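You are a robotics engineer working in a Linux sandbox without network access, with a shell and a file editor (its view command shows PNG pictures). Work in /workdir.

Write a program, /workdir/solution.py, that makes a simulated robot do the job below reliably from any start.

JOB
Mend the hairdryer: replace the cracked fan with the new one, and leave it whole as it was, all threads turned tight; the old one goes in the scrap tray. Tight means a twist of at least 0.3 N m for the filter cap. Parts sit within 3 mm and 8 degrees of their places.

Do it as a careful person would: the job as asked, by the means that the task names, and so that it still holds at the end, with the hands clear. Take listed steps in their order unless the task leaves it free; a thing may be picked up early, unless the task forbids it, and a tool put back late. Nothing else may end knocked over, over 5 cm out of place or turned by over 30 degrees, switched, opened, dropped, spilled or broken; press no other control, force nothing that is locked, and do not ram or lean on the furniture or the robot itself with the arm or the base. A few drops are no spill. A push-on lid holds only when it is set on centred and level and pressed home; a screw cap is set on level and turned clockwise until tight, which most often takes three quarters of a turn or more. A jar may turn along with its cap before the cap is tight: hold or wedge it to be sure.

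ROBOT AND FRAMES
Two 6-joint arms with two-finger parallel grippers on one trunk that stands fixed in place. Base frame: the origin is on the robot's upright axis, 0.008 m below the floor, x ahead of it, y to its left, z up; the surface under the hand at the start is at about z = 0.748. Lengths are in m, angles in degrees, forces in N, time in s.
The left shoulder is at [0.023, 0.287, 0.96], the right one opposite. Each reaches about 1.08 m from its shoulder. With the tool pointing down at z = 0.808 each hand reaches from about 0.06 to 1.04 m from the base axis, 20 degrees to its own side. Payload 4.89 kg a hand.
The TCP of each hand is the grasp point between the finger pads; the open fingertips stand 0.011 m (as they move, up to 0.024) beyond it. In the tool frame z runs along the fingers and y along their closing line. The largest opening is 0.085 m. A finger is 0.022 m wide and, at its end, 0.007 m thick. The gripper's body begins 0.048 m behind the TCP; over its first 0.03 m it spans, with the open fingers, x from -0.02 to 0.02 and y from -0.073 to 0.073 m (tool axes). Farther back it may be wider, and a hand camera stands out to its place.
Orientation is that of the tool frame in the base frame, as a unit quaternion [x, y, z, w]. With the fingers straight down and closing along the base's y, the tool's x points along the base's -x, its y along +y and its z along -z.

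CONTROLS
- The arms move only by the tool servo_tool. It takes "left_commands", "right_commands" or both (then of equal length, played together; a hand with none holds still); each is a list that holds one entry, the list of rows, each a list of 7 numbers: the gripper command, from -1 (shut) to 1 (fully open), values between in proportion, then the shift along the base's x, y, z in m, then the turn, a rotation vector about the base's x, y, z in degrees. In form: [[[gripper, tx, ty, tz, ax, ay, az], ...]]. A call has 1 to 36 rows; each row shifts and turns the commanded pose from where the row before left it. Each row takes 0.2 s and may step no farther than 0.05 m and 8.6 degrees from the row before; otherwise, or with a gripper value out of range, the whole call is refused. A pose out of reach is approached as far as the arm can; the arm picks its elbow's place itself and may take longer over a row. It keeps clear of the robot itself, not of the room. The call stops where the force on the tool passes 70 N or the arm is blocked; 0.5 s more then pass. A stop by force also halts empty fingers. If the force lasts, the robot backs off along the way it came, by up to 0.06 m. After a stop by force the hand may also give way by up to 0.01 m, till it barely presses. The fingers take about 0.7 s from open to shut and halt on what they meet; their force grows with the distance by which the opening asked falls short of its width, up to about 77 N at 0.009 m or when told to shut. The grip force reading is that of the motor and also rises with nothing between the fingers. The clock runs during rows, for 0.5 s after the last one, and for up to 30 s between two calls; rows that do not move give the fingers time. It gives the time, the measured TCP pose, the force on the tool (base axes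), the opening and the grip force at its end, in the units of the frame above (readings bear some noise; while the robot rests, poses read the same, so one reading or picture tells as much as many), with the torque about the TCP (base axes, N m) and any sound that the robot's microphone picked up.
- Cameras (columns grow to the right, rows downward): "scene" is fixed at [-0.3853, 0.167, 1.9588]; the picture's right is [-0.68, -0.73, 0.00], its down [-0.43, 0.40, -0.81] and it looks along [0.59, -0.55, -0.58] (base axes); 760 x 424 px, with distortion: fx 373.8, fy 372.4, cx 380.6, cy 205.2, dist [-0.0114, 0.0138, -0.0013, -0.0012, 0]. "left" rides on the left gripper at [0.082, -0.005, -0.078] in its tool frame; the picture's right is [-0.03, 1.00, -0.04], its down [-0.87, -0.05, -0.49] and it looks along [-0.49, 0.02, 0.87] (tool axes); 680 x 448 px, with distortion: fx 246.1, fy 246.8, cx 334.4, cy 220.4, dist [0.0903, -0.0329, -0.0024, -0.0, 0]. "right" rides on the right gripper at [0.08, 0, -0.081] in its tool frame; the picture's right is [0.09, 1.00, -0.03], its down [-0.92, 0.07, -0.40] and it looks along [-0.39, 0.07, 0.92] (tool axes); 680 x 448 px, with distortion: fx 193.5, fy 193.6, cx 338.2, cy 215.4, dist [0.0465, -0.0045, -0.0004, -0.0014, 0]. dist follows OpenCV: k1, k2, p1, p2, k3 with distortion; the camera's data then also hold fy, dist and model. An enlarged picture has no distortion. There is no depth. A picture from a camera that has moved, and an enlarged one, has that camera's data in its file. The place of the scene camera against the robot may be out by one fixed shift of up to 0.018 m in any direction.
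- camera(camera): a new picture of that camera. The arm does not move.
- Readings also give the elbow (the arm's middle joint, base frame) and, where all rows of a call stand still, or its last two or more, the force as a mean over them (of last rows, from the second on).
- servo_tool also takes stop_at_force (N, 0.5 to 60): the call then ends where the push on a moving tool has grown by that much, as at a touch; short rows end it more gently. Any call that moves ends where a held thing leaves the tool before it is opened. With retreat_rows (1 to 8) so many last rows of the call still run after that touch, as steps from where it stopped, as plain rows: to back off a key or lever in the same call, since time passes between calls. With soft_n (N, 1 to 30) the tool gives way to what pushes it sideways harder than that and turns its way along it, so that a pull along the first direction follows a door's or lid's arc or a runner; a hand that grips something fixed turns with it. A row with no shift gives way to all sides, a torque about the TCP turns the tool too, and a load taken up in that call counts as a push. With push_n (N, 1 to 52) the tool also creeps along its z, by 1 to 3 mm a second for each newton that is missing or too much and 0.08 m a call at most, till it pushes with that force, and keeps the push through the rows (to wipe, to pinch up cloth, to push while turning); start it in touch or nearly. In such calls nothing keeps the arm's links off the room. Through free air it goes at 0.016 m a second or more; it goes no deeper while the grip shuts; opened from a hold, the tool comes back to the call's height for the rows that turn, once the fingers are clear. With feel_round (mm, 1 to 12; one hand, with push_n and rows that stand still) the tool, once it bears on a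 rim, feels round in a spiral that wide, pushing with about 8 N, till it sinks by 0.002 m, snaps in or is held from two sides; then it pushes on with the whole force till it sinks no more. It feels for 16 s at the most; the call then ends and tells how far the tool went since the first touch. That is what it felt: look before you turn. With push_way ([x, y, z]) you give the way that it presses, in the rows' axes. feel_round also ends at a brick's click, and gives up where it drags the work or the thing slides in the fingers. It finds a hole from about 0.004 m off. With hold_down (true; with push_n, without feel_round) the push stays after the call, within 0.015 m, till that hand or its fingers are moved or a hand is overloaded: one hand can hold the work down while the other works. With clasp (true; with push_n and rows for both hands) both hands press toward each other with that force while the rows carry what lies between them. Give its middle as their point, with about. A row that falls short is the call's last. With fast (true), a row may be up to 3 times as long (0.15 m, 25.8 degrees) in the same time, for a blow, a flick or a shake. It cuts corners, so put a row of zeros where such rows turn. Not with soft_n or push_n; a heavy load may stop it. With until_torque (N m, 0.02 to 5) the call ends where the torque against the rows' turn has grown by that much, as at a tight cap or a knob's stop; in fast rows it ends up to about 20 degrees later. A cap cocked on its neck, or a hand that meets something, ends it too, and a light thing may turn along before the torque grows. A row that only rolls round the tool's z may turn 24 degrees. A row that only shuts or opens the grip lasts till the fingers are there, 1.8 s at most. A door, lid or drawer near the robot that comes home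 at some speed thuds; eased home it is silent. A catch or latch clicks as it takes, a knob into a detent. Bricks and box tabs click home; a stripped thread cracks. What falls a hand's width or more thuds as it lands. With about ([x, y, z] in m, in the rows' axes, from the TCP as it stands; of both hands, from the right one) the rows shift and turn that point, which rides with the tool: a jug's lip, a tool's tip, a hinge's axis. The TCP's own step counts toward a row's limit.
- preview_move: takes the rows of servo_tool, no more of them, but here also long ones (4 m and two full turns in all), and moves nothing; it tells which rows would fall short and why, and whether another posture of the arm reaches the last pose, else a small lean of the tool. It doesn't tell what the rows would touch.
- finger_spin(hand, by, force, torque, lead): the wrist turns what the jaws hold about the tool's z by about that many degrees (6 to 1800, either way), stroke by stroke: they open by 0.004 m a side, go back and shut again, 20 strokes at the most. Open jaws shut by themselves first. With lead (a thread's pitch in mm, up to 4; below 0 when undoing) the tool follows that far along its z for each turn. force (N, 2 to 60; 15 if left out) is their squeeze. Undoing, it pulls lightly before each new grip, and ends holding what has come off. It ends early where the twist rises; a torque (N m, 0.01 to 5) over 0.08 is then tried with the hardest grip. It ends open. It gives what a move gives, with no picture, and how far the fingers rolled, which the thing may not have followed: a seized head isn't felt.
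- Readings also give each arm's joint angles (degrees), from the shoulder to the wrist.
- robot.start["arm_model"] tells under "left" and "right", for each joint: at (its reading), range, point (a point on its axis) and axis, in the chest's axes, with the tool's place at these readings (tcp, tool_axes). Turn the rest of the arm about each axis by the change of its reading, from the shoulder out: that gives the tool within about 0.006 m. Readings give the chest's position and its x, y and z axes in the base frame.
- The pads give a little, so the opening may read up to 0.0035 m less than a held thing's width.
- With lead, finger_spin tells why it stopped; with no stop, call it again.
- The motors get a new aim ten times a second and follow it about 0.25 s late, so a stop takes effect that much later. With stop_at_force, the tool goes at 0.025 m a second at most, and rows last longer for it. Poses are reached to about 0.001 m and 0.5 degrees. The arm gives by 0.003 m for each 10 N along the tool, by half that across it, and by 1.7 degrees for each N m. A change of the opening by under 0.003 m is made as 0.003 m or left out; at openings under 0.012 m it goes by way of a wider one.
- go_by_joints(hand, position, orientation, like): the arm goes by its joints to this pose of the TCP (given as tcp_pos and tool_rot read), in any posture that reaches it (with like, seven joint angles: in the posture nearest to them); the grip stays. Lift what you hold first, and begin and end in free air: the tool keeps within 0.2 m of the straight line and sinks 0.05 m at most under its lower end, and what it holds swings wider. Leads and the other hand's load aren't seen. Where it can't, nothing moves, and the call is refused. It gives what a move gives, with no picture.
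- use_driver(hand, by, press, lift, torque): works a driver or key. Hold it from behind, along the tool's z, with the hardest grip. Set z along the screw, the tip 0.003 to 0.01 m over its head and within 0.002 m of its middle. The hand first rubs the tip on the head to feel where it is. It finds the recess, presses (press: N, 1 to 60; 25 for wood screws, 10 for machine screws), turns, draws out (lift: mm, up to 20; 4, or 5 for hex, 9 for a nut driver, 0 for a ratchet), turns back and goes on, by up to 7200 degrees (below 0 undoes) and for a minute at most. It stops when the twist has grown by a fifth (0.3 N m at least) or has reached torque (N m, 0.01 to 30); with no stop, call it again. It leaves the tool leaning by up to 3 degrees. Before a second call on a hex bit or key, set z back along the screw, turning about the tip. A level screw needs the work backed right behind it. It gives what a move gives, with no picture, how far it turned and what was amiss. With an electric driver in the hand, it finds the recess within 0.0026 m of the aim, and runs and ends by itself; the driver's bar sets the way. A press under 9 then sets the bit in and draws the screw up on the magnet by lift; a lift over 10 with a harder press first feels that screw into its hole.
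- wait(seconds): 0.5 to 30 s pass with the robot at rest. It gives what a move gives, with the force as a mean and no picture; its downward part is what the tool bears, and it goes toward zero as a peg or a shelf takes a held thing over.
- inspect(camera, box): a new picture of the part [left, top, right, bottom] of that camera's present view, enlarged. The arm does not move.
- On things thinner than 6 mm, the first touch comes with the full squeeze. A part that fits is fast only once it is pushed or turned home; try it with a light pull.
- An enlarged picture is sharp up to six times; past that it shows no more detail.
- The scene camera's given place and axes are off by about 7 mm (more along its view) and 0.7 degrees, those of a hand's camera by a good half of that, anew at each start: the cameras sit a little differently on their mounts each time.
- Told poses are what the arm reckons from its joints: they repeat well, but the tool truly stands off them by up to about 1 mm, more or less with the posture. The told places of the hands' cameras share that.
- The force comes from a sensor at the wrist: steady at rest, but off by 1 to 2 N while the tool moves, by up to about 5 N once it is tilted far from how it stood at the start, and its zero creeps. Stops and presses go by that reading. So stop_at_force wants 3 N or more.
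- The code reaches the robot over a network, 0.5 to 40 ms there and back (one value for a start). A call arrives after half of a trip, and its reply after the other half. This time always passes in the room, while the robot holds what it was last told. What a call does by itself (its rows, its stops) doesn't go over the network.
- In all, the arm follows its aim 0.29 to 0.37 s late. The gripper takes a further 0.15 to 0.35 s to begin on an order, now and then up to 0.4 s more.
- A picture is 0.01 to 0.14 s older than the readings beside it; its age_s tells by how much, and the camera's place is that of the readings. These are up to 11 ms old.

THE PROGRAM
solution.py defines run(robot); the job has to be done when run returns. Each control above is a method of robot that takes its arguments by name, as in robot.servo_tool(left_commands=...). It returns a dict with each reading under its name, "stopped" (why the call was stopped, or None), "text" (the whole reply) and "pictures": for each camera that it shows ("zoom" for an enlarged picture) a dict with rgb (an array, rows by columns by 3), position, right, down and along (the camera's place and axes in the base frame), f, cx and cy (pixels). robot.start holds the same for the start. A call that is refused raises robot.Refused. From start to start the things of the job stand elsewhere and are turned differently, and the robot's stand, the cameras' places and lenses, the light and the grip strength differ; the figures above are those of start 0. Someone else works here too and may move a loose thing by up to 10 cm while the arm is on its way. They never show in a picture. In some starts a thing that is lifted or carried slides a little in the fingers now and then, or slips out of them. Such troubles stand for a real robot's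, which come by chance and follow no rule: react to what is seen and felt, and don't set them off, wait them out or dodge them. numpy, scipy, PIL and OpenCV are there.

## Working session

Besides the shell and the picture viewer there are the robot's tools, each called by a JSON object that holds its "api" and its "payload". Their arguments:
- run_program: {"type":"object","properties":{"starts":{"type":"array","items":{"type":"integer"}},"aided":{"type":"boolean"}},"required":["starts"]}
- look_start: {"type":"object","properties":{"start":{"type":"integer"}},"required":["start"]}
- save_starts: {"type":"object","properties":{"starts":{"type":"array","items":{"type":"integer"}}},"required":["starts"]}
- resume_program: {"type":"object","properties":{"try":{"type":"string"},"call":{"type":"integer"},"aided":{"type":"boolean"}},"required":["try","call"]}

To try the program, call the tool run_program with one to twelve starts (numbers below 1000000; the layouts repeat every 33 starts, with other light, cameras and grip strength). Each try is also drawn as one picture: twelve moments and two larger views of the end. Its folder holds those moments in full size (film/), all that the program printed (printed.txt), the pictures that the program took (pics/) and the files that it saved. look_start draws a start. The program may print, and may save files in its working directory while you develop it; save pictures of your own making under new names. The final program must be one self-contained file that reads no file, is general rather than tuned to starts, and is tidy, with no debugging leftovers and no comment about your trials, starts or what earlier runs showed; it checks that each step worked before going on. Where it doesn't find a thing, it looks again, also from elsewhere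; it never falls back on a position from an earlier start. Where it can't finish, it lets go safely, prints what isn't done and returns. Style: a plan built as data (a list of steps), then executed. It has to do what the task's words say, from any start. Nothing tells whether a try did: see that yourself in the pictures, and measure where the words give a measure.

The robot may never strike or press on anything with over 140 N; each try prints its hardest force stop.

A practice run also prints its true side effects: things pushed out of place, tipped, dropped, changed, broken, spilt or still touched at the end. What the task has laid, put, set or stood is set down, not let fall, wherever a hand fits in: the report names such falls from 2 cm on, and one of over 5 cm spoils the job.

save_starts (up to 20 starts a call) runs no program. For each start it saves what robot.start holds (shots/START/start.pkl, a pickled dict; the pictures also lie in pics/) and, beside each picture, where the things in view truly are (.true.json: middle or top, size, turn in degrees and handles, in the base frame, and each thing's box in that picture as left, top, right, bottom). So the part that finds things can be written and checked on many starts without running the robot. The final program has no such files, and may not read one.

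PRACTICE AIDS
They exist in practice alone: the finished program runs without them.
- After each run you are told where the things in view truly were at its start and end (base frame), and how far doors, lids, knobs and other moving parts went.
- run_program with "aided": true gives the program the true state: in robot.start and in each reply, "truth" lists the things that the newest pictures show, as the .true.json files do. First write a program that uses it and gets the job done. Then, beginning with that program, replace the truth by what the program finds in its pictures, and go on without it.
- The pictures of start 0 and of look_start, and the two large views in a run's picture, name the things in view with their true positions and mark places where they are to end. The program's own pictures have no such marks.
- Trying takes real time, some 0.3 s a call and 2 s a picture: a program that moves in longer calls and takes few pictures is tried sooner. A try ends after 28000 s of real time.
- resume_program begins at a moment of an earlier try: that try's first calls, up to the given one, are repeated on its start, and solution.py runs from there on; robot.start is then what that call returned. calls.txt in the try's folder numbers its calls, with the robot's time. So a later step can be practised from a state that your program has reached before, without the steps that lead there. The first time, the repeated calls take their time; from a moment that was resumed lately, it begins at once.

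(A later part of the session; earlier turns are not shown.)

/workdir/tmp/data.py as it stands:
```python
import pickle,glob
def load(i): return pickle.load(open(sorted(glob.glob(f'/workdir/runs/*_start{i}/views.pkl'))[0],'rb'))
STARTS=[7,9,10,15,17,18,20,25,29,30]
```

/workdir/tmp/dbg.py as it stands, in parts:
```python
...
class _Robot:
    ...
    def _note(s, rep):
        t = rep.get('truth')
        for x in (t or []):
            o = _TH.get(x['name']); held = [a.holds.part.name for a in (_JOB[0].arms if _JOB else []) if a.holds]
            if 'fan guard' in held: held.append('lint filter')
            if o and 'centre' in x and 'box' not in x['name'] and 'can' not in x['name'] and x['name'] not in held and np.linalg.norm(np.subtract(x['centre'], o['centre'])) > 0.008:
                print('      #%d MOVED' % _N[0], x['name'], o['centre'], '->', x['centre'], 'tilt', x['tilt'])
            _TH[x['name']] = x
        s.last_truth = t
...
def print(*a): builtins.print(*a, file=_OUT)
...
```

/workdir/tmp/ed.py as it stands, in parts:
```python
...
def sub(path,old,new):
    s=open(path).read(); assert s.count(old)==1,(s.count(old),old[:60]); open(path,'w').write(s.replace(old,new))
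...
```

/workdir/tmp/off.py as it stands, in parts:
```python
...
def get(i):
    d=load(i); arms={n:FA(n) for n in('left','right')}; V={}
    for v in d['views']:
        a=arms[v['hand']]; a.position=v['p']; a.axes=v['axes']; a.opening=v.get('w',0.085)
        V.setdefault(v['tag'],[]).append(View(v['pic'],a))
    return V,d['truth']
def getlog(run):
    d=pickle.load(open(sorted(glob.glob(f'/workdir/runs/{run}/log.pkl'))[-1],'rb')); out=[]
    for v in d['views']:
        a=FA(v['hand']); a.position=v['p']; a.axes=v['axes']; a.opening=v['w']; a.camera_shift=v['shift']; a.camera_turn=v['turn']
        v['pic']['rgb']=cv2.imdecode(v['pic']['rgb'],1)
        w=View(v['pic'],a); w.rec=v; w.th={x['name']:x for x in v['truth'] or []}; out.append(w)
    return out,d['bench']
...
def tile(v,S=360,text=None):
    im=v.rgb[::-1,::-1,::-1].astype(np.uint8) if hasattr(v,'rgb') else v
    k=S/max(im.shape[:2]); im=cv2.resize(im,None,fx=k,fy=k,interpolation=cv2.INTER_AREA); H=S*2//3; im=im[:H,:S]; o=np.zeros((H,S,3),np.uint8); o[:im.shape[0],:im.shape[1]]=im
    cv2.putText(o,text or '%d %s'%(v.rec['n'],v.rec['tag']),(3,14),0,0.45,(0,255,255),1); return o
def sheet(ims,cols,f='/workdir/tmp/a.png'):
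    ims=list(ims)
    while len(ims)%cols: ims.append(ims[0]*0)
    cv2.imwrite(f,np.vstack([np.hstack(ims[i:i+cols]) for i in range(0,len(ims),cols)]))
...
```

```bash
cd /workdir && cat tmp/off.py tmp/show.py tmp/ed.py tmp/t10.py; ls runs/021_start3 runs/021_start3/film; cat runs/021_start9/log.txt | cut -c1-220
```

```text
import sys,glob,time; sys.path.insert(0,'/workdir/tmp')
from data import *
exec(compile(''.join(open(f).read() for f in sorted(glob.glob('/workdir/src/[a-z]_*.py'))),'sol','exec'))
np.set_printoptions(precision=2,suppress=True,linewidth=200)
class FA:
    def __init__(s,n): s.name=n; s.camera_shift=np.zeros(3); s.camera_turn=np.zeros(3); s.opening=0.085
def get(i):
    d=load(i); arms={n:FA(n) for n in('left','right')}; V={}
    for v in d['views']:
        a=arms[v['hand']]; a.position=v['p']; a.axes=v['axes']; a.opening=v.get('w',0.085)
        V.setdefault(v['tag'],[]).append(View(v['pic'],a))
    return V,d['truth']
def getlog(run):
    d=pickle.load(open(sorted(glob.glob(f'/workdir/runs/{run}/log.pkl'))[-1],'rb')); out=[]
    for v in d['views']:
        a=FA(v['hand']); a.position=v['p']; a.axes=v['axes']; a.opening=v['w']; a.camera_shift=v['shift']; a.camera_turn=v['turn']
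        v['pic']['rgb']=cv2.imdecode(v['pic']['rgb'],1)
        w=View(v['pic'],a); w.rec=v; w.th={x['name']:x for x in v['truth'] or []}; out.append(w)
    return out,d['bench']
PARTS={p.name:p for p in globals().values() if isinstance(p,Part)}
def tile(v,S=360,text=None):
    im=v.rgb[::-1,::-1,::-1].astype(np.uint8) if hasattr(v,'rgb') else v
    k=S/max(im.shape[:2]); im=cv2.resize(im,None,fx=k,fy=k,interpolation=cv2.INTER_AREA); H=S*2//3; im=im[:H,:S]; o=np.zeros((H,S,3),np.uint8); o[:im.shape[0],:im.shape[1]]=im
    cv2.putText(o,text or '%d %s'%(v.rec['n'],v.rec['tag']),(3,14),0,0.45,(0,255,255),1); return o
def sheet(ims,cols,f='/workdir/tmp/a.png'):
    ims=list(ims)
    while len(ims)%cols: ims.append(ims[0]*0)
    cv2.imwrite(f,np.vstack([np.hstack(ims[i:i+cols]) for i in range(0,len(ims),cols)]))
import types,re
def getjob(run):
    V,b=getlog(run); n=int(re.search(r'start(\d+)',run).group(1))
    st=pickle.load(open(f'/workdir/shots/{n%33}/start.pkl','rb')); job=Job(types.SimpleNamespace(start=st))
    for a in job.arms:
        last=[v for v in V if v.rec['hand']==a.name][-1]; a.camera_shift=last.rec['shift']; a.camera_turn=last.rec['turn']
        for v in V:
            if v.rec['hand']==a.name: v.arm=a
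    job.views=[v for v in V if v.rec['tag']=='survey']; job.map_bench(b['top'],b['table_z'])
    th={}
    for v in V: th.update(v.th)
    return job,V,th
from off import *
# show.py run first last [size]
V,b=getlog(sys.argv[1]); S=int(sys.argv[4]) if len(sys.argv)>4 else 360
sheet([tile(v,S) for v in V if int(sys.argv[2])<=v.rec['n']<=int(sys.argv[3])],1600//S)
import re
def sub(path,old,new):
    s=open(path).read(); assert s.count(old)==1,(s.count(old),old[:60]); open(path,'w').write(s.replace(old,new))
def redef(path,name,new):
    """replace a top-level def/class, or a method (name starts with a dot)"""
    s=open(path).read()
    if name.startswith('.'):
        m=re.search(r'^(    @\w+\n)?    def '+name[1:]+r'\(.*?(?=^    def |^    @|^\S|\Z)',s,re.S|re.M); 
    else:
        m=re.search(r'^(@[^\n]+\n)?(def|class) '+name+r'\b.*?(?=^\S|\Z)',s,re.S|re.M)
    assert m,name
    tail=re.search(r'\n*\Z',m.group(0)).group(0)
    open(path,'w').write(s[:m.start()]+(new.strip('\n')+tail if new else '')+s[m.end():])
from off import *
np.set_printoptions(precision=3)
job,V,th=getjob('021_start10'); B=job.bench
v=V[-2]; print(v.rec['hand'],v.tcp,v.tool[:,2])
B.feet={}
a=job.arms[0]; ok,balls=a.posture(v.tcp,0,30,0.052)
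for b in balls[0][16:]: print(b-np.r_[B.top,0],B.clearance(b[None,None]))
m=a.robot.start['arm_model']['left']; print(np.array(m['point']),np.array(m['axis']),m['at'])
for run in ('021_start10','021_start25'):
    job,V,th=getjob(run); B=job.bench; f=at_height(th['new fan']['centre'],B.table_z)
    B.feet={NEW_FAN:f}; B.account_for(B.cells_of(B.part_block(NEW_FAN),0.02)); B.feet={}
    for a in job.arms:
        for p in (0,10,15,20,30):
            yaws=a.bearing(f)+np.arange(-90,91,15.); pos=f-tool_axes(yaws,p)@job.grasp_point(NEW_FAN,p)
            ok,balls=a.posture(pos,yaws,p,.052); g=np.array([B.clearance(balls[:,k:k+1]) for k in range(balls.shape[1])])
            print(run,a.name,p,' '.join('%4d/%-2d'%(g[:,i].min()*1e3,g[:,i].argmin()) if ok[i] else '   -   ' for i in range(len(yaws))))
runs/021_start3:
calls.txt
film
film.png
log.pkl
log.txt
pics
printed.txt
solution.py

runs/021_start3/film:
00_0s.png
01_19s.png
02_40s.png
03_70s.png
04_88s.png
05_108s.png
06_134s.png
07_163s.png
08_194s.png
09_241s.png
10_283s.png
11_318s.png
look the bench over
      #16 MOVED silver shampoo bottle [0.661, -0.134, 0.832] -> [0.91, -0.355, 0.832] tilt 0
      #17 MOVED silver shampoo bottle [0.91, -0.355, 0.832] -> [0.661, -0.134, 0.832] tilt 0
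      #17 MOVED silver shampoo bottle [0.661, -0.134, 0.832] -> [0.91, -0.355, 0.832] tilt 0
      #18 MOVED silver shampoo bottle [0.91, -0.355, 0.832] -> [0.661, -0.134, 0.832] tilt 0
      #19 MOVED silver shampoo bottle [0.661, -0.134, 0.832] -> [0.91, -0.355, 0.832] tilt 0
      #19 MOVED silver shampoo bottle [0.91, -0.355, 0.832] -> [0.661, -0.134, 0.832] tilt 0
      #20 MOVED silver shampoo bottle [0.661, -0.134, 0.832] -> [0.91, -0.355, 0.832] tilt 0
      #20 MOVED silver shampoo bottle [0.91, -0.355, 0.832] -> [0.661, -0.134, 0.832] tilt 0
      #21 MOVED silver shampoo bottle [0.661, -0.134, 0.832] -> [0.91, -0.355, 0.832] tilt 0
      #21 MOVED silver shampoo bottle [0.91, -0.355, 0.832] -> [0.661, -0.134, 0.832] tilt 0
      #22 MOVED silver shampoo bottle [0.661, -0.134, 0.832] -> [0.91, -0.355, 0.832] tilt 0
      #23 MOVED silver shampoo bottle [0.91, -0.355, 0.832] -> [0.661, -0.134, 0.832] tilt 0
      #23 MOVED silver shampoo bottle [0.661, -0.134, 0.832] -> [0.91, -0.355, 0.832] tilt 0
      #24 MOVED silver shampoo bottle [0.91, -0.355, 0.832] -> [0.661, -0.134, 0.832] tilt 0
      #24 MOVED silver shampoo bottle [0.661, -0.134, 0.832] -> [0.91, -0.355, 0.832] tilt 0
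      #25 MOVED silver shampoo bottle [0.91, -0.355, 0.832] -> [0.661, -0.134, 0.832] tilt 0
      #25 MOVED silver shampoo bottle [0.661, -0.134, 0.832] -> [0.91, -0.355, 0.832] tilt 0
      #26 MOVED silver shampoo bottle [0.91, -0.355, 0.832] -> [0.661, -0.134, 0.832] tilt 0
      #26 MOVED silver shampoo bottle [0.661, -0.134, 0.832] -> [0.91, -0.355, 0.832] tilt 0
      #27 MOVED silver shampoo bottle [0.91, -0.355, 0.832] -> [0.661, -0.134, 0.832] tilt 0
      #27 MOVED silver shampoo bottle [0.661, -0.134, 0.832] -> [0.91, -0.355, 0.832] tilt 0
    bench [780.    3.1 915. ] table 733.4 scale 1.020 heading 4.0 ([0.781, 0.003, 0.887], [0.86, 0.914]) [0.737, 0.756] [(array([0., 0., 0.]), array([0., 0., 0.])), (array([0., 0., 0.]), array([0., 0., 0.]))]
measure the hairdryer
      #33 MOVED silver shampoo bottle [0.91, -0.355, 0.832] -> [0.661, -0.134, 0.832] tilt 0
      #33 MOVED silver shampoo bottle [0.661, -0.134, 0.832] -> [0.91, -0.355, 0.832] tilt 0
      #34 MOVED silver shampoo bottle [0.91, -0.355, 0.832] -> [0.661, -0.134, 0.832] tilt 0
      #34 MOVED silver shampoo bottle [0.661, -0.134, 0.832] -> [0.91, -0.355, 0.832] tilt 0
      #35 MOVED silver shampoo bottle [0.91, -0.355, 0.832] -> [0.661, -0.134, 0.832] tilt 0
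      #35 MOVED silver shampoo bottle [0.661, -0.134, 0.832] -> [0.91, -0.355, 0.832] tilt 0
      #36 MOVED silver shampoo bottle [0.91, -0.355, 0.832] -> [0.661, -0.134, 0.832] tilt 0
      #36 MOVED silver shampoo bottle [0.661, -0.134, 0.832] -> [0.91, -0.355, 0.832] tilt 0
      #37 MOVED silver shampoo bottle [0.91, -0.355, 0.832] -> [0.661, -0.134, 0.832] tilt 0
      #37 MOVED silver shampoo bottle [0.661, -0.134, 0.832] -> [0.91, -0.355, 0.832] tilt 0
    #37 travel left [0. 0. 0.] yaw -30 pitch 0 score 24.2
      #38 MOVED silver shampoo bottle [0.91, -0.355, 0.832] -> [0.661, -0.134, 0.832] tilt 0
      #38 MOVED silver shampoo bottle [0.661, -0.134, 0.832] -> [0.91, -0.355, 0.832] tilt 0
      #39 MOVED silver shampoo bottle [0.91, -0.355, 0.832] -> [0.661, -0.134, 0.832] tilt 0
      #39 MOVED silver shampoo bottle [0.661, -0.134, 0.832] -> [0.91, -0.355, 0.832] tilt 0
      #40 MOVED silver shampoo bottle [0.91, -0.355, 0.832] -> [0.661, -0.134, 0.832] tilt 0
      #40 MOVED silver shampoo bottle [0.661, -0.134, 0.832] -> [0.91, -0.355, 0.832] tilt 0
      #41 MOVED silver shampoo bottle [0.91, -0.355, 0.832] -> [0.661, -0.134, 0.832] tilt 0
      #41 MOVED silver shampoo bottle [0.661, -0.134, 0.832] -> [0.91, -0.355, 0.832] tilt 0
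      #42 MOVED silver shampoo bottle [0.91, -0.355, 0.832] -> [0.661, -0.134, 0.832] tilt 0
    #46 travel left [-125.    25.  -181.6] yaw -33 pitch 0 score 23.3
      #52 MOVED silver shampoo bottle [0.661, -0.134, 0.832] -> [0.91, -0.355, 0.832] tilt 0
      #53 MOVED silver shampoo bottle [0.91, -0.355, 0.832] -> [0.661, -0.134, 0.832] tilt 0
      #53 MOVED silver shampoo bottle [0.661, -0.134, 0.832] -> [0.91, -0.355, 0.832] tilt 0
      #54 MOVED silver shampoo bottle [0.91, -0.355, 0.832] -> [0.661, -0.134, 0.832] tilt 0
      #54 MOVED silver shampoo bottle [0.661, -0.134, 0.832] -> [0.91, -0.355, 0.832] tilt 0
      #55 MOVED silver shampoo bottle [0.91, -0.355, 0.832] -> [0.661, -0.134, 0.832] tilt 0
      #55 MOVED silver shampoo bottle [0.661, -0.134, 0.832] -> [0.91, -0.355, 0.832] tilt 0
    #55 travel left [ 0.  0. -1.] yaw -150 pitch 0 score 24.1
      #56 MOVED silver shampoo bottle [0.91, -0.355, 0.832] -> [0.661, -0.134, 0.832] tilt 0
      #56 MOVED silver shampoo bottle [0.661, -0.134, 0.832] -> [0.91, -0.355, 0.832] tilt 0
      #57 MOVED silver shampoo bottle [0.91, -0.355, 0.832] -> [0.661, -0.134, 0.832] tilt 0
      #57 MOVED silver shampoo bottle [0.661, -0.134, 0.832] -> [0.91, -0.355, 0.832] tilt 0
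      #58 MOVED silver shampoo bottle [0.91, -0.355, 0.832] -> [0.661, -0.134, 0.832] tilt 0
      #58 MOVED silver shampoo bottle [0.661, -0.134, 0.832] -> [0.91, -0.355, 0.832] tilt 0
      #59 MOVED silver shampoo bottle [0.91, -0.355, 0.832] -> [0.661, -0.134, 0.832] tilt 0
      #59 MOVED silver shampoo bottle [0.661, -0.134, 0.832] -> [0.91, -0.355, 0.832] tilt 0
      #60 MOVED silver shampoo bottle [0.91, -0.355, 0.832] -> [0.661, -0.134, 0.832] tilt 0
      #60 MOVED silver shampoo bottle [0.661, -0.134, 0.832] -> [0.91, -0.355, 0.832] tilt 0
      #61 MOVED silver shampoo bottle [0.91, -0.355, 0.832] -> [0.661, -0.134, 0.832] tilt 0
      #61 MOVED silver shampoo bottle [0.661, -0.134, 0.832] -> [0.91, -0.355, 0.832] tilt 0
      #62 MOVED silver shampoo bottle [0.91, -0.355, 0.832] -> [0.661, -0.134, 0.832] tilt 0
      #62 MOVED silver shampoo bottle [0.661, -0.134, 0.832] -> [0.91, -0.355, 0.832] tilt 0
      #63 MOVED silver shampoo bottle [0.91, -0.355, 0.832] -> [0.661, -0.134, 0.832] tilt 0
      #63 MOVED silver shampoo bottle [0.661, -0.134, 0.832] -> [0.91, -0.355, 0.832] tilt 0
      #64 MOVED silver shampoo bottle [0.91, -0.355, 0.832] -> [0.661, -0.134, 0.832] tilt 0
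      #64 MOVED silver shampoo bottle [0.661, -0.134, 0.832] -> [0.91, -0.355, 0.832] tilt 0
    #64 travel left [ 0.  0. -1.] yaw -70 pitch 0 score 24.2
      #65 MOVED silver shampoo bottle [0.91, -0.355, 0.832] -> [0.661, -0.134, 0.832] tilt 0
      #65 MOVED silver shampoo bottle [0.661, -0.134, 0.832] -> [0.91, -0.355, 0.832] tilt 0
      #66 MOVED silver shampoo bottle [0.91, -0.355, 0.832] -> [0.661, -0.134, 0.832] tilt 0
      #66 MOVED silver shampoo bottle [0.661, -0.134, 0.832] -> [0.91, -0.355, 0.832] tilt 0
      #67 MOVED silver shampoo bottle [0.91, -0.355, 0.832] -> [0.661, -0.134, 0.832] tilt 0
      #67 MOVED silver shampoo bottle [0.661, -0.134, 0.832] -> [0.91, -0.355, 0.832] tilt 0
      #68 MOVED silver shampoo bottle [0.91, -0.355, 0.832] -> [0.661, -0.134, 0.832] tilt 0
      #68 MOVED silver shampoo bottle [0.661, -0.134, 0.832] -> [0.91, -0.355, 0.832] tilt 0
      #69 MOVED silver shampoo bottle [0.91, -0.355, 0.832] -> [0.661, -0.134, 0.832] tilt 0
      #69 MOVED silver shampoo bottle [0.661, -0.134, 0.832] -> [0.91, -0.355, 0.832] tilt 0
      #70 MOVED silver shampoo bottle [0.91, -0.355, 0.832] -> [0.661, -0.134, 0.832] tilt 0
      #70 MOVED silver shampoo bottle [0.661, -0.134, 0.832] -> [0.91, -0.355, 0.832] tilt 0
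      #71 MOVED silver shampoo bottle [0.91, -0.355, 0.832] -> [0.661, -0.134, 0.832] tilt 0
      #71 MOVED silver shampoo bottle [0.661, -0.134, 0.832] -> [0.91, -0.355, 0.832] tilt 0
      #72 MOVED silver shampoo bottle [0.91, -0.355, 0.832] -> [0.661, -0.134, 0.832] tilt 0
      #72 MOVED silver shampoo bottle [0.661, -0.134, 0.832] -> [0.91, -0.355, 0.832] tilt 0
      #73 MOVED silver shampoo bottle [0.91, -0.355, 0.832] -> [0.661, -0.134, 0.832] tilt 0
      #73 MOVED silver shampoo bottle [0.661, -0.134, 0.832] -> [0.91, -0.355, 0.832] tilt 0
    #73 travel left [ 0.  0. -1.] yaw 10 pitch 0 score 24.1
      #74 MOVED silver shampoo bottle [0.91, -0.355, 0.832] -> [0.661, -0.134, 0.832] tilt 0
      #74 MOVED silver shampoo bottle [0.661, -0.134, 0.832] -> [0.91, -0.355, 0.832] tilt 0
      #75 MOVED silver shampoo bottle [0.91, -0.355, 0.832] -> [0.661, -0.134, 0.832] tilt 0
      #75 MOVED silver shampoo bottle [0.661, -0.134, 0.832] -> [0.91, -0.355, 0.832] tilt 0
      #76 MOVED silver shampoo bottle [0.91, -0.355, 0.832] -> [0.661, -0.134, 0.832] tilt 0
      #76 MOVED silver shampoo bottle [0.661, -0.134, 0.832] -> [0.91, -0.355, 0.832] tilt 0
      #77 MOVED silver shampoo bottle [0.91, -0.355, 0.832] -> [0.661, -0.134, 0.832] tilt 0
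      #77 MOVED silver shampoo bottle [0.661, -0.134, 0.832] -> [0.91, -0.355, 0.832] tilt 0
      #78 MOVED silver shampoo bottle [0.91, -0.355, 0.832] -> [0.661, -0.134, 0.832] tilt 0
      #78 MOVED silver shampoo bottle [0.661, -0.134, 0.832] -> [0.91, -0.355, 0.832] tilt 0
      #79 MOVED silver shampoo bottle [0.91, -0.355, 0.832] -> [0.661, -0.134, 0.832] tilt 0
      #79 MOVED silver shampoo bottle [0.661, -0.134, 0.832] -> [0.91, -0.355, 0.832] tilt 0
      #80 MOVED silver shampoo bottle [0.91, -0.355, 0.832] -> [0.661, -0.134, 0.832] tilt 0
      #80 MOVED silver shampoo bottle [0.661, -0.134, 0.832] -> [0.91, -0.355, 0.832] tilt 0
      #81 MOVED silver shampoo bottle [0.91, -0.355, 0.832] -> [0.661, -0.134, 0.832] tilt 0
      #81 MOVED silver shampoo bottle [0.661, -0.134, 0.832] -> [0.91, -0.355, 0.832] tilt 0
      #82 MOVED silver shampoo bottle [0.91, -0.355, 0.832] -> [0.661, -0.134, 0.832] tilt 0
      #82 MOVED silver shampoo bottle [0.661, -0.134, 0.832] -> [0.91, -0.355, 0.832] tilt 0
    #82 travel left [ 0.  0. -1.] yaw 90 pitch 0 score 24.2
      #83 MOVED silver shampoo bottle [0.91, -0.355, 0.832] -> [0.661, -0.134, 0.832] tilt 0
      #83 MOVED silver shampoo bottle [0.661, -0.134, 0.832] -> [0.91, -0.355, 0.832] tilt 0
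      #86 MOVED silver shampoo bottle [0.91, -0.355, 0.832] -> [0.661, -0.134, 0.832] tilt 0
      #86 MOVED silver shampoo bottle [0.661, -0.134, 0.832] -> [0.91, -0.355, 0.832] tilt 0
      #87 MOVED silver shampoo bottle [0.91, -0.355, 0.832] -> [0.661, -0.134, 0.832] tilt 0
      #87 MOVED silver shampoo bottle [0.661, -0.134, 0.832] -> [0.91, -0.355, 0.832] tilt 0
      #88 MOVED silver shampoo bottle [0.91, -0.355, 0.832] -> [0.661, -0.134, 0.832] tilt 0
< truncated lines 214-729 >
...D silver shampoo bottle [0.661, -0.134, 0.832] -> [0.91, -0.355, 0.832] tilt 0
      #372 MOVED silver shampoo bottle [0.91, -0.355, 0.832] -> [0.661, -0.134, 0.832] tilt 0
      #372 MOVED silver shampoo bottle [0.661, -0.134, 0.832] -> [0.91, -0.355, 0.832] tilt 0
      #373 MOVED silver shampoo bottle [0.91, -0.355, 0.832] -> [0.661, -0.134, 0.832] tilt 0
      #373 MOVED silver shampoo bottle [0.661, -0.134, 0.832] -> [0.91, -0.355, 0.832] tilt 0
    #373 locate left new fan 0.01 ('vs guess', array([0.3, 0.5, 0. ]), 'vs truth', array([-0. , -0.2,  0.2]))
press the new fan home
      #374 MOVED silver shampoo bottle [0.91, -0.355, 0.832] -> [0.661, -0.134, 0.832] tilt 0
      #374 MOVED silver shampoo bottle [0.661, -0.134, 0.832] -> [0.91, -0.355, 0.832] tilt 0
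      #375 MOVED silver shampoo bottle [0.91, -0.355, 0.832] -> [0.661, -0.134, 0.832] tilt 0
      #375 MOVED silver shampoo bottle [0.661, -0.134, 0.832] -> [0.91, -0.355, 0.832] tilt 0
      #376 MOVED silver shampoo bottle [0.91, -0.355, 0.832] -> [0.661, -0.134, 0.832] tilt 0
      #376 MOVED silver shampoo bottle [0.661, -0.134, 0.832] -> [0.91, -0.355, 0.832] tilt 0
      #377 MOVED silver shampoo bottle [0.91, -0.355, 0.832] -> [0.661, -0.134, 0.832] tilt 0
      #377 MOVED silver shampoo bottle [0.661, -0.134, 0.832] -> [0.91, -0.355, 0.832] tilt 0
      #378 MOVED silver shampoo bottle [0.91, -0.355, 0.832] -> [0.661, -0.134, 0.832] tilt 0
      #378 MOVED silver shampoo bottle [0.661, -0.134, 0.832] -> [0.91, -0.355, 0.832] tilt 0
      #379 MOVED silver shampoo bottle [0.91, -0.355, 0.832] -> [0.661, -0.134, 0.832] tilt 0
      #379 MOVED silver shampoo bottle [0.661, -0.134, 0.832] -> [0.91, -0.355, 0.832] tilt 0
      #380 MOVED silver shampoo bottle [0.91, -0.355, 0.832] -> [0.661, -0.134, 0.832] tilt 0
      #380 MOVED silver shampoo bottle [0.661, -0.134, 0.832] -> [0.91, -0.355, 0.832] tilt 0
      #381 MOVED silver shampoo bottle [0.91, -0.355, 0.832] -> [0.661, -0.134, 0.832] tilt 0
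      #381 MOVED silver shampoo bottle [0.661, -0.134, 0.832] -> [0.91, -0.355, 0.832] tilt 0
    #381 travel left [  0.    0.  -18.9] yaw -30 pitch 0 score 15.9
      #382 MOVED silver shampoo bottle [0.91, -0.355, 0.832] -> [0.661, -0.134, 0.832] tilt 0
      #382 MOVED silver shampoo bottle [0.661, -0.134, 0.832] -> [0.91, -0.355, 0.832] tilt 0
      #383 MOVED silver shampoo bottle [0.91, -0.355, 0.832] -> [0.661, -0.134, 0.832] tilt 0
      #383 MOVED silver shampoo bottle [0.661, -0.134, 0.832] -> [0.91, -0.355, 0.832] tilt 0
      #383 servo_tool {'push_n': 20} None {'heard': 'snap'} [-3.9, 0.4, 19.9] [0.16, -0.01, 0.02]
      #384 MOVED silver shampoo bottle [0.91, -0.355, 0.832] -> [0.661, -0.134, 0.832] tilt 0
      #384 MOVED silver shampoo bottle [0.661, -0.134, 0.832] -> [0.91, -0.355, 0.832] tilt 0
      #385 MOVED silver shampoo bottle [0.91, -0.355, 0.832] -> [0.661, -0.134, 0.832] tilt 0
      #385 MOVED silver shampoo bottle [0.661, -0.134, 0.832] -> [0.91, -0.355, 0.832] tilt 0
      #386 MOVED silver shampoo bottle [0.91, -0.355, 0.832] -> [0.661, -0.134, 0.832] tilt 0
      #386 MOVED silver shampoo bottle [0.661, -0.134, 0.832] -> [0.91, -0.355, 0.832] tilt 0
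      #387 MOVED silver shampoo bottle [0.91, -0.355, 0.832] -> [0.661, -0.134, 0.832] tilt 0
      #387 MOVED silver shampoo bottle [0.661, -0.134, 0.832] -> [0.91, -0.355, 0.832] tilt 0
      #388 MOVED silver shampoo bottle [0.91, -0.355, 0.832] -> [0.661, -0.134, 0.832] tilt 0
      #388 MOVED silver shampoo bottle [0.661, -0.134, 0.832] -> [0.91, -0.355, 0.832] tilt 0
      #389 MOVED silver shampoo bottle [0.91, -0.355, 0.832] -> [0.661, -0.134, 0.832] tilt 0
      #389 MOVED silver shampoo bottle [0.661, -0.134, 0.832] -> [0.91, -0.355, 0.832] tilt 0
      #390 MOVED silver shampoo bottle [0.91, -0.355, 0.832] -> [0.661, -0.134, 0.832] tilt 0
      #390 MOVED silver shampoo bottle [0.661, -0.134, 0.832] -> [0.91, -0.355, 0.832] tilt 0
    #390 travel left [  0.    0.  -38.8] yaw -30 pitch 0 score 24.2
      #391 MOVED silver shampoo bottle [0.91, -0.355, 0.832] -> [0.661, -0.134, 0.832] tilt 0
      #391 MOVED silver shampoo bottle [0.661, -0.134, 0.832] -> [0.91, -0.355, 0.832] tilt 0
      #392 MOVED silver shampoo bottle [0.91, -0.355, 0.832] -> [0.661, -0.134, 0.832] tilt 0
      #392 MOVED silver shampoo bottle [0.661, -0.134, 0.832] -> [0.91, -0.355, 0.832] tilt 0
      #393 MOVED silver shampoo bottle [0.91, -0.355, 0.832] -> [0.661, -0.134, 0.832] tilt 0
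      #393 MOVED silver shampoo bottle [0.661, -0.134, 0.832] -> [0.91, -0.355, 0.832] tilt 0
      #394 MOVED silver shampoo bottle [0.91, -0.355, 0.832] -> [0.661, -0.134, 0.832] tilt 0
      #394 MOVED silver shampoo bottle [0.661, -0.134, 0.832] -> [0.91, -0.355, 0.832] tilt 0
      #395 MOVED silver shampoo bottle [0.91, -0.355, 0.832] -> [0.661, -0.134, 0.832] tilt 0
      #395 MOVED silver shampoo bottle [0.661, -0.134, 0.832] -> [0.91, -0.355, 0.832] tilt 0
      #396 MOVED silver shampoo bottle [0.91, -0.355, 0.832] -> [0.661, -0.134, 0.832] tilt 0
      #396 MOVED silver shampoo bottle [0.661, -0.134, 0.832] -> [0.91, -0.355, 0.832] tilt 0
      #397 MOVED silver shampoo bottle [0.91, -0.355, 0.832] -> [0.661, -0.134, 0.832] tilt 0
      #397 MOVED silver shampoo bottle [0.661, -0.134, 0.832] -> [0.91, -0.355, 0.832] tilt 0
      #398 MOVED silver shampoo bottle [0.91, -0.355, 0.832] -> [0.661, -0.134, 0.832] tilt 0
      #398 MOVED silver shampoo bottle [0.661, -0.134, 0.832] -> [0.91, -0.355, 0.832] tilt 0
      #399 MOVED silver shampoo bottle [0.91, -0.355, 0.832] -> [0.661, -0.134, 0.832] tilt 0
      #399 MOVED silver shampoo bottle [0.661, -0.134, 0.832] -> [0.91, -0.355, 0.832] tilt 0
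      #400 MOVED silver shampoo bottle [0.91, -0.355, 0.832] -> [0.661, -0.134, 0.832] tilt 0
      #400 MOVED silver shampoo bottle [0.661, -0.134, 0.832] -> [0.91, -0.355, 0.832] tilt 0
    #400 close new fan w 38.1 of 38.2 42.5 [-0.4  0.2  0.4]
      #401 MOVED silver shampoo bottle [0.91, -0.355, 0.832] -> [0.661, -0.134, 0.832] tilt 0
      #401 MOVED silver shampoo bottle [0.661, -0.134, 0.832] -> [0.91, -0.355, 0.832] tilt 0
      #402 MOVED silver shampoo bottle [0.91, -0.355, 0.832] -> [0.661, -0.134, 0.832] tilt 0
      #402 MOVED silver shampoo bottle [0.661, -0.134, 0.832] -> [0.91, -0.355, 0.832] tilt 0
      #403 MOVED silver shampoo bottle [0.91, -0.355, 0.832] -> [0.661, -0.134, 0.832] tilt 0
      #403 MOVED silver shampoo bottle [0.661, -0.134, 0.832] -> [0.91, -0.355, 0.832] tilt 0
    #403 fast True
      #404 MOVED silver shampoo bottle [0.91, -0.355, 0.832] -> [0.661, -0.134, 0.832] tilt 0
      #404 MOVED silver shampoo bottle [0.661, -0.134, 0.832] -> [0.91, -0.355, 0.832] tilt 0
      #405 MOVED silver shampoo bottle [0.91, -0.355, 0.832] -> [0.661, -0.134, 0.832] tilt 0
      #405 MOVED silver shampoo bottle [0.661, -0.134, 0.832] -> [0.91, -0.355, 0.832] tilt 0
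put the fan guard and the lint filter back
      #406 MOVED silver shampoo bottle [0.91, -0.355, 0.832] -> [0.661, -0.134, 0.832] tilt 0
      #406 MOVED silver shampoo bottle [0.661, -0.134, 0.832] -> [0.91, -0.355, 0.832] tilt 0
      #407 MOVED silver shampoo bottle [0.91, -0.355, 0.832] -> [0.661, -0.134, 0.832] tilt 0
      #407 MOVED silver shampoo bottle [0.661, -0.134, 0.832] -> [0.91, -0.355, 0.832] tilt 0
      #408 MOVED silver shampoo bottle [0.91, -0.355, 0.832] -> [0.661, -0.134, 0.832] tilt 0
      #408 MOVED silver shampoo bottle [0.661, -0.134, 0.832] -> [0.91, -0.355, 0.832] tilt 0
      #409 MOVED silver shampoo bottle [0.91, -0.355, 0.832] -> [0.661, -0.134, 0.832] tilt 0
    #413 travel left [  -5.   220.  -176.9] yaw -15 pitch 0 score 29.0
    #415 locate left fan guard 0.025 ('vs guess', array([-0.3, -0.3,  0. ]), 'vs truth', array([-0.6,  0.1,  0.1]))
    #424 close fan guard w 44.4 of 45.7 28.6 [-0.3  0.  -0.1]
      #429 MOVED silver shampoo bottle [0.661, -0.134, 0.832] -> [0.91, -0.355, 0.832] tilt 0
      #430 MOVED silver shampoo bottle [0.91, -0.355, 0.832] -> [0.661, -0.134, 0.832] tilt 0
      #430 MOVED silver shampoo bottle [0.661, -0.134, 0.832] -> [0.91, -0.355, 0.832] tilt 0
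      #431 MOVED silver shampoo bottle [0.91, -0.355, 0.832] -> [0.661, -0.134, 0.832] tilt 0
      #431 MOVED silver shampoo bottle [0.661, -0.134, 0.832] -> [0.91, -0.355, 0.832] tilt 0
      #432 MOVED silver shampoo bottle [0.91, -0.355, 0.832] -> [0.661, -0.134, 0.832] tilt 0
      #432 MOVED silver shampoo bottle [0.661, -0.134, 0.832] -> [0.91, -0.355, 0.832] tilt 0
      #433 MOVED silver shampoo bottle [0.91, -0.355, 0.832] -> [0.661, -0.134, 0.832] tilt 0
      #433 MOVED silver shampoo bottle [0.661, -0.134, 0.832] -> [0.91, -0.355, 0.832] tilt 0
    #433 travel left [  0.    0.  -42.7] yaw -30 pitch 0 score 24.2
      #434 MOVED silver shampoo bottle [0.91, -0.355, 0.832] -> [0.661, -0.134, 0.832] tilt 0
      #434 MOVED silver shampoo bottle [0.661, -0.134, 0.832] -> [0.91, -0.355, 0.832] tilt 0
    #434 in hand fan guard match 0.78 tilt 2.2 y -0.0 change [ 0.4 -0.  -6.8] vs truth [-0.7  0.2  2.1] 0
      #435 MOVED silver shampoo bottle [0.91, -0.355, 0.832] -> [0.661, -0.134, 0.832] tilt 0
      #435 MOVED silver shampoo bottle [0.661, -0.134, 0.832] -> [0.91, -0.355, 0.832] tilt 0
      #436 MOVED silver shampoo bottle [0.91, -0.355, 0.832] -> [0.661, -0.134, 0.832] tilt 0
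      #436 MOVED silver shampoo bottle [0.661, -0.134, 0.832] -> [0.91, -0.355, 0.832] tilt 0
      #437 MOVED silver shampoo bottle [0.91, -0.355, 0.832] -> [0.661, -0.134, 0.832] tilt 0
      #437 MOVED silver shampoo bottle [0.661, -0.134, 0.832] -> [0.91, -0.355, 0.832] tilt 0
      #438 MOVED silver shampoo bottle [0.91, -0.355, 0.832] -> [0.661, -0.134, 0.832] tilt 0
      #438 MOVED silver shampoo bottle [0.661, -0.134, 0.832] -> [0.91, -0.355, 0.832] tilt 0
    #438 travel left [  0.    0.  -42.7] yaw -30 pitch 0 score 24.2
      #439 MOVED silver shampoo bottle [0.91, -0.355, 0.832] -> [0.661, -0.134, 0.832] tilt 0
      #439 MOVED silver shampoo bottle [0.661, -0.134, 0.832] -> [0.91, -0.355, 0.832] tilt 0
    #439 in hand fan guard match 0.82 tilt 2.9 y 0.0 change [ 0.2  0.  -0.7] vs truth [-0.6  0.2  4. ] 1
      #440 MOVED silver shampoo bottle [0.91, -0.355, 0.832] -> [0.661, -0.134, 0.832] tilt 0
      #440 MOVED silver shampoo bottle [0.661, -0.134, 0.832] -> [0.91, -0.355, 0.832] tilt 0
      #441 MOVED silver shampoo bottle [0.91, -0.355, 0.832] -> [0.661, -0.134, 0.832] tilt 0
      #441 MOVED silver shampoo bottle [0.661, -0.134, 0.832] -> [0.91, -0.355, 0.832] tilt 0
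      #442 MOVED silver shampoo bottle [0.91, -0.355, 0.832] -> [0.661, -0.134, 0.832] tilt 0
      #442 MOVED silver shampoo bottle [0.661, -0.134, 0.832] -> [0.91, -0.355, 0.832] tilt 0
      #443 MOVED silver shampoo bottle [0.91, -0.355, 0.832] -> [0.661, -0.134, 0.832] tilt 0
      #443 MOVED silver shampoo bottle [0.661, -0.134, 0.832] -> [0.91, -0.355, 0.832] tilt 0
    #443 lower 22.6 [-0.2 -0.7  1.1]
      #444 MOVED silver shampoo bottle [0.91, -0.355, 0.832] -> [0.661, -0.134, 0.832] tilt 0
      #444 MOVED silver shampoo bottle [0.661, -0.134, 0.832] -> [0.91, -0.355, 0.832] tilt 0
      #444 servo_tool {'push_n': 10, 'feel_round': 1, 'push_way': [0, 0, -1]} None {'the left tool went since the first touch': [0.0, 0.0004, -0.003]} [-1.8, 0.0, 9.0] [-0.01, 0.07, -0.04]
      #445 MOVED silver shampoo bottle [0.91, -0.355, 0.832] -> [0.661, -0.134, 0.832] tilt 0
      #445 MOVED silver shampoo bottle [0.661, -0.134, 0.832] -> [0.91, -0.355, 0.832] tilt 0
      #446 MOVED silver shampoo bottle [0.91, -0.355, 0.832] -> [0.661, -0.134, 0.832] tilt 0
      #446 MOVED silver shampoo bottle [0.661, -0.134, 0.832] -> [0.91, -0.355, 0.832] tilt 0
    #446 lower 3.2 [-0.3 -0.9  0.9]
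      #447 MOVED silver shampoo bottle [0.91, -0.355, 0.832] -> [0.661, -0.134, 0.832] tilt 0
      #447 MOVED silver shampoo bottle [0.661, -0.134, 0.832] -> [0.91, -0.355, 0.832] tilt 0
      #447 servo_tool {'push_n': 10, 'feel_round': 2, 'push_way': [0, 0, -1]} None {'the left tool went since the first touch': [-0.002, 0.0015, -0.0001]} [-0.2, -3.4, 7.0] [-0.05, -0.06, -0.07]
      #448 MOVED silver shampoo bottle [0.91, -0.355, 0.832] -> [0.661, -0.134, 0.832] tilt 0
      #448 MOVED silver shampoo bottle [0.661, -0.134, 0.832] -> [0.91, -0.355, 0.832] tilt 0
      #449 MOVED silver shampoo bottle [0.91, -0.355, 0.832] -> [0.661, -0.134, 0.832] tilt 0
      #449 MOVED silver shampoo bottle [0.661, -0.134, 0.832] -> [0.91, -0.355, 0.832] tilt 0
    #449 lower 3.1 [-0.1 -1.5  0.6]
      #450 MOVED silver shampoo bottle [0.91, -0.355, 0.832] -> [0.661, -0.134, 0.832] tilt 0
      #450 MOVED silver shampoo bottle [0.661, -0.134, 0.832] -> [0.91, -0.355, 0.832] tilt 0
      #450 servo_tool {'push_n': 10, 'feel_round': 3, 'push_way': [0, 0, -1]} None {'the left tool went since the first touch': [0.0009, -0.0009, -0.0003]} [-0.8, -1.0, 7.1] [0.1, 0.13, 0.05]
      #451 MOVED silver shampoo bottle [0.91, -0.355, 0.832] -> [0.661, -0.134, 0.832] tilt 0
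      #451 MOVED silver shampoo bottle [0.661, -0.134, 0.832] -> [0.91, -0.355, 0.832] tilt 0
      #452 MOVED silver shampoo bottle [0.91, -0.355, 0.832] -> [0.661, -0.134, 0.832] tilt 0
      #452 MOVED silver shampoo bottle [0.661, -0.134, 0.832] -> [0.91, -0.355, 0.832] tilt 0
    #452 lower 2.7 [-0.1 -0.9  0.1]
      #453 MOVED silver shampoo bottle [0.91, -0.355, 0.832] -> [0.661, -0.134, 0.832] tilt 0
      #453 MOVED silver shampoo bottle [0.661, -0.134, 0.832] -> [0.91, -0.355, 0.832] tilt 0
      #453 servo_tool {'push_n': 10, 'feel_round': 4, 'push_way': [0, 0, -1]} None {'the left tool went since the first touch': [-0.0012, 0.0014, -0.0002]} [1.3, -2.9, 6.3] [-0.14, 0.03, 0.01]
      #454 MOVED silver shampoo bottle [0.91, -0.355, 0.832] -> [0.661, -0.134, 0.832] tilt 0
      #454 MOVED silver shampoo bottle [0.661, -0.134, 0.832] -> [0.91, -0.355, 0.832] tilt 0
Traceback (most recent call last):
  File "solution.py", line 1357, in run
    _run(_Robot(robot))
    ~~~~^^^^^^^^^^^^^^^
  File "solution.py", line 1286, in run
    step.action(job, *step.parts)
    ~~~~~~~~~~~^^^^^^^^^^^^^^^^^^
  File "solution.py", line 1211, in fit
    raise Failed(f"the {part.name} does not go into its seat")
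<run_path>.Failed: the fan guard does not go into its seat

      #455 MOVED silver shampoo bottle [0.91, -0.355, 0.832] -> [0.661, -0.134, 0.832] tilt 0
      #455 MOVED silver shampoo bottle [0.661, -0.134, 0.832] -> [0.91, -0.355, 0.832] tilt 0
      #456 MOVED silver shampoo bottle [0.91, -0.355, 0.832] -> [0.661, -0.134, 0.832] tilt 0
      #456 MOVED silver shampoo bottle [0.661, -0.134, 0.832] -> [0.91, -0.355, 0.832] tilt 0
{'new fan': ([0.78, 0.007, 0.885], 2), 'filter cap': ([0.672, -0.001, 0.764], 0), 'fan guard': ([0.779, 0.007, 0.89], 1), 'lint filter': ([0.779, 0.007, 0.906], 1), 'cracked fan': ([0.83, -0.119, 0.75], 0)}
calls 456 cpu 24
```

View /workdir/start0/pics/000_right.png

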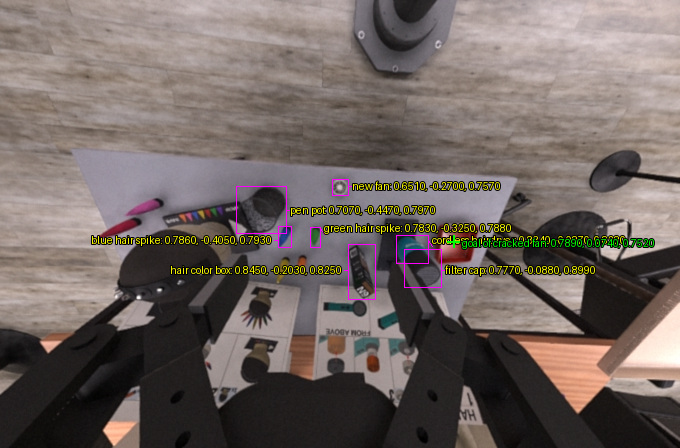

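```bash
cd /workdir/tmp && python - <<'E'
from ed import *
sub('dbg.py',"if o and 'centre' in x and 'box' not in x['name'] and 'can' not in x['name'] and x['name'] not in held","if o and 'centre' in x and any(k in x['name'] for k in ('fan','filter','tray','dryer')) and x['name'] not in held")
E
cat > t11.py <<'E'
from off import *
ims=[]
for r in sorted(glob.glob('/workdir/runs/02[01]_start*')):
    V,b=getlog(r.split('/')[-1])
    for v in V:
        if v.rec.get('part')=='fan guard' and v.rec.get('within',0)<0.05:
            ims.append(tile(v,320,r.split('_')[-1]+' %d %s'%(v.rec['n'],v.rec['tag'])))
print(len(ims)); sheet(ims[:30],5)
E
python t11.py
```

```text
50
```

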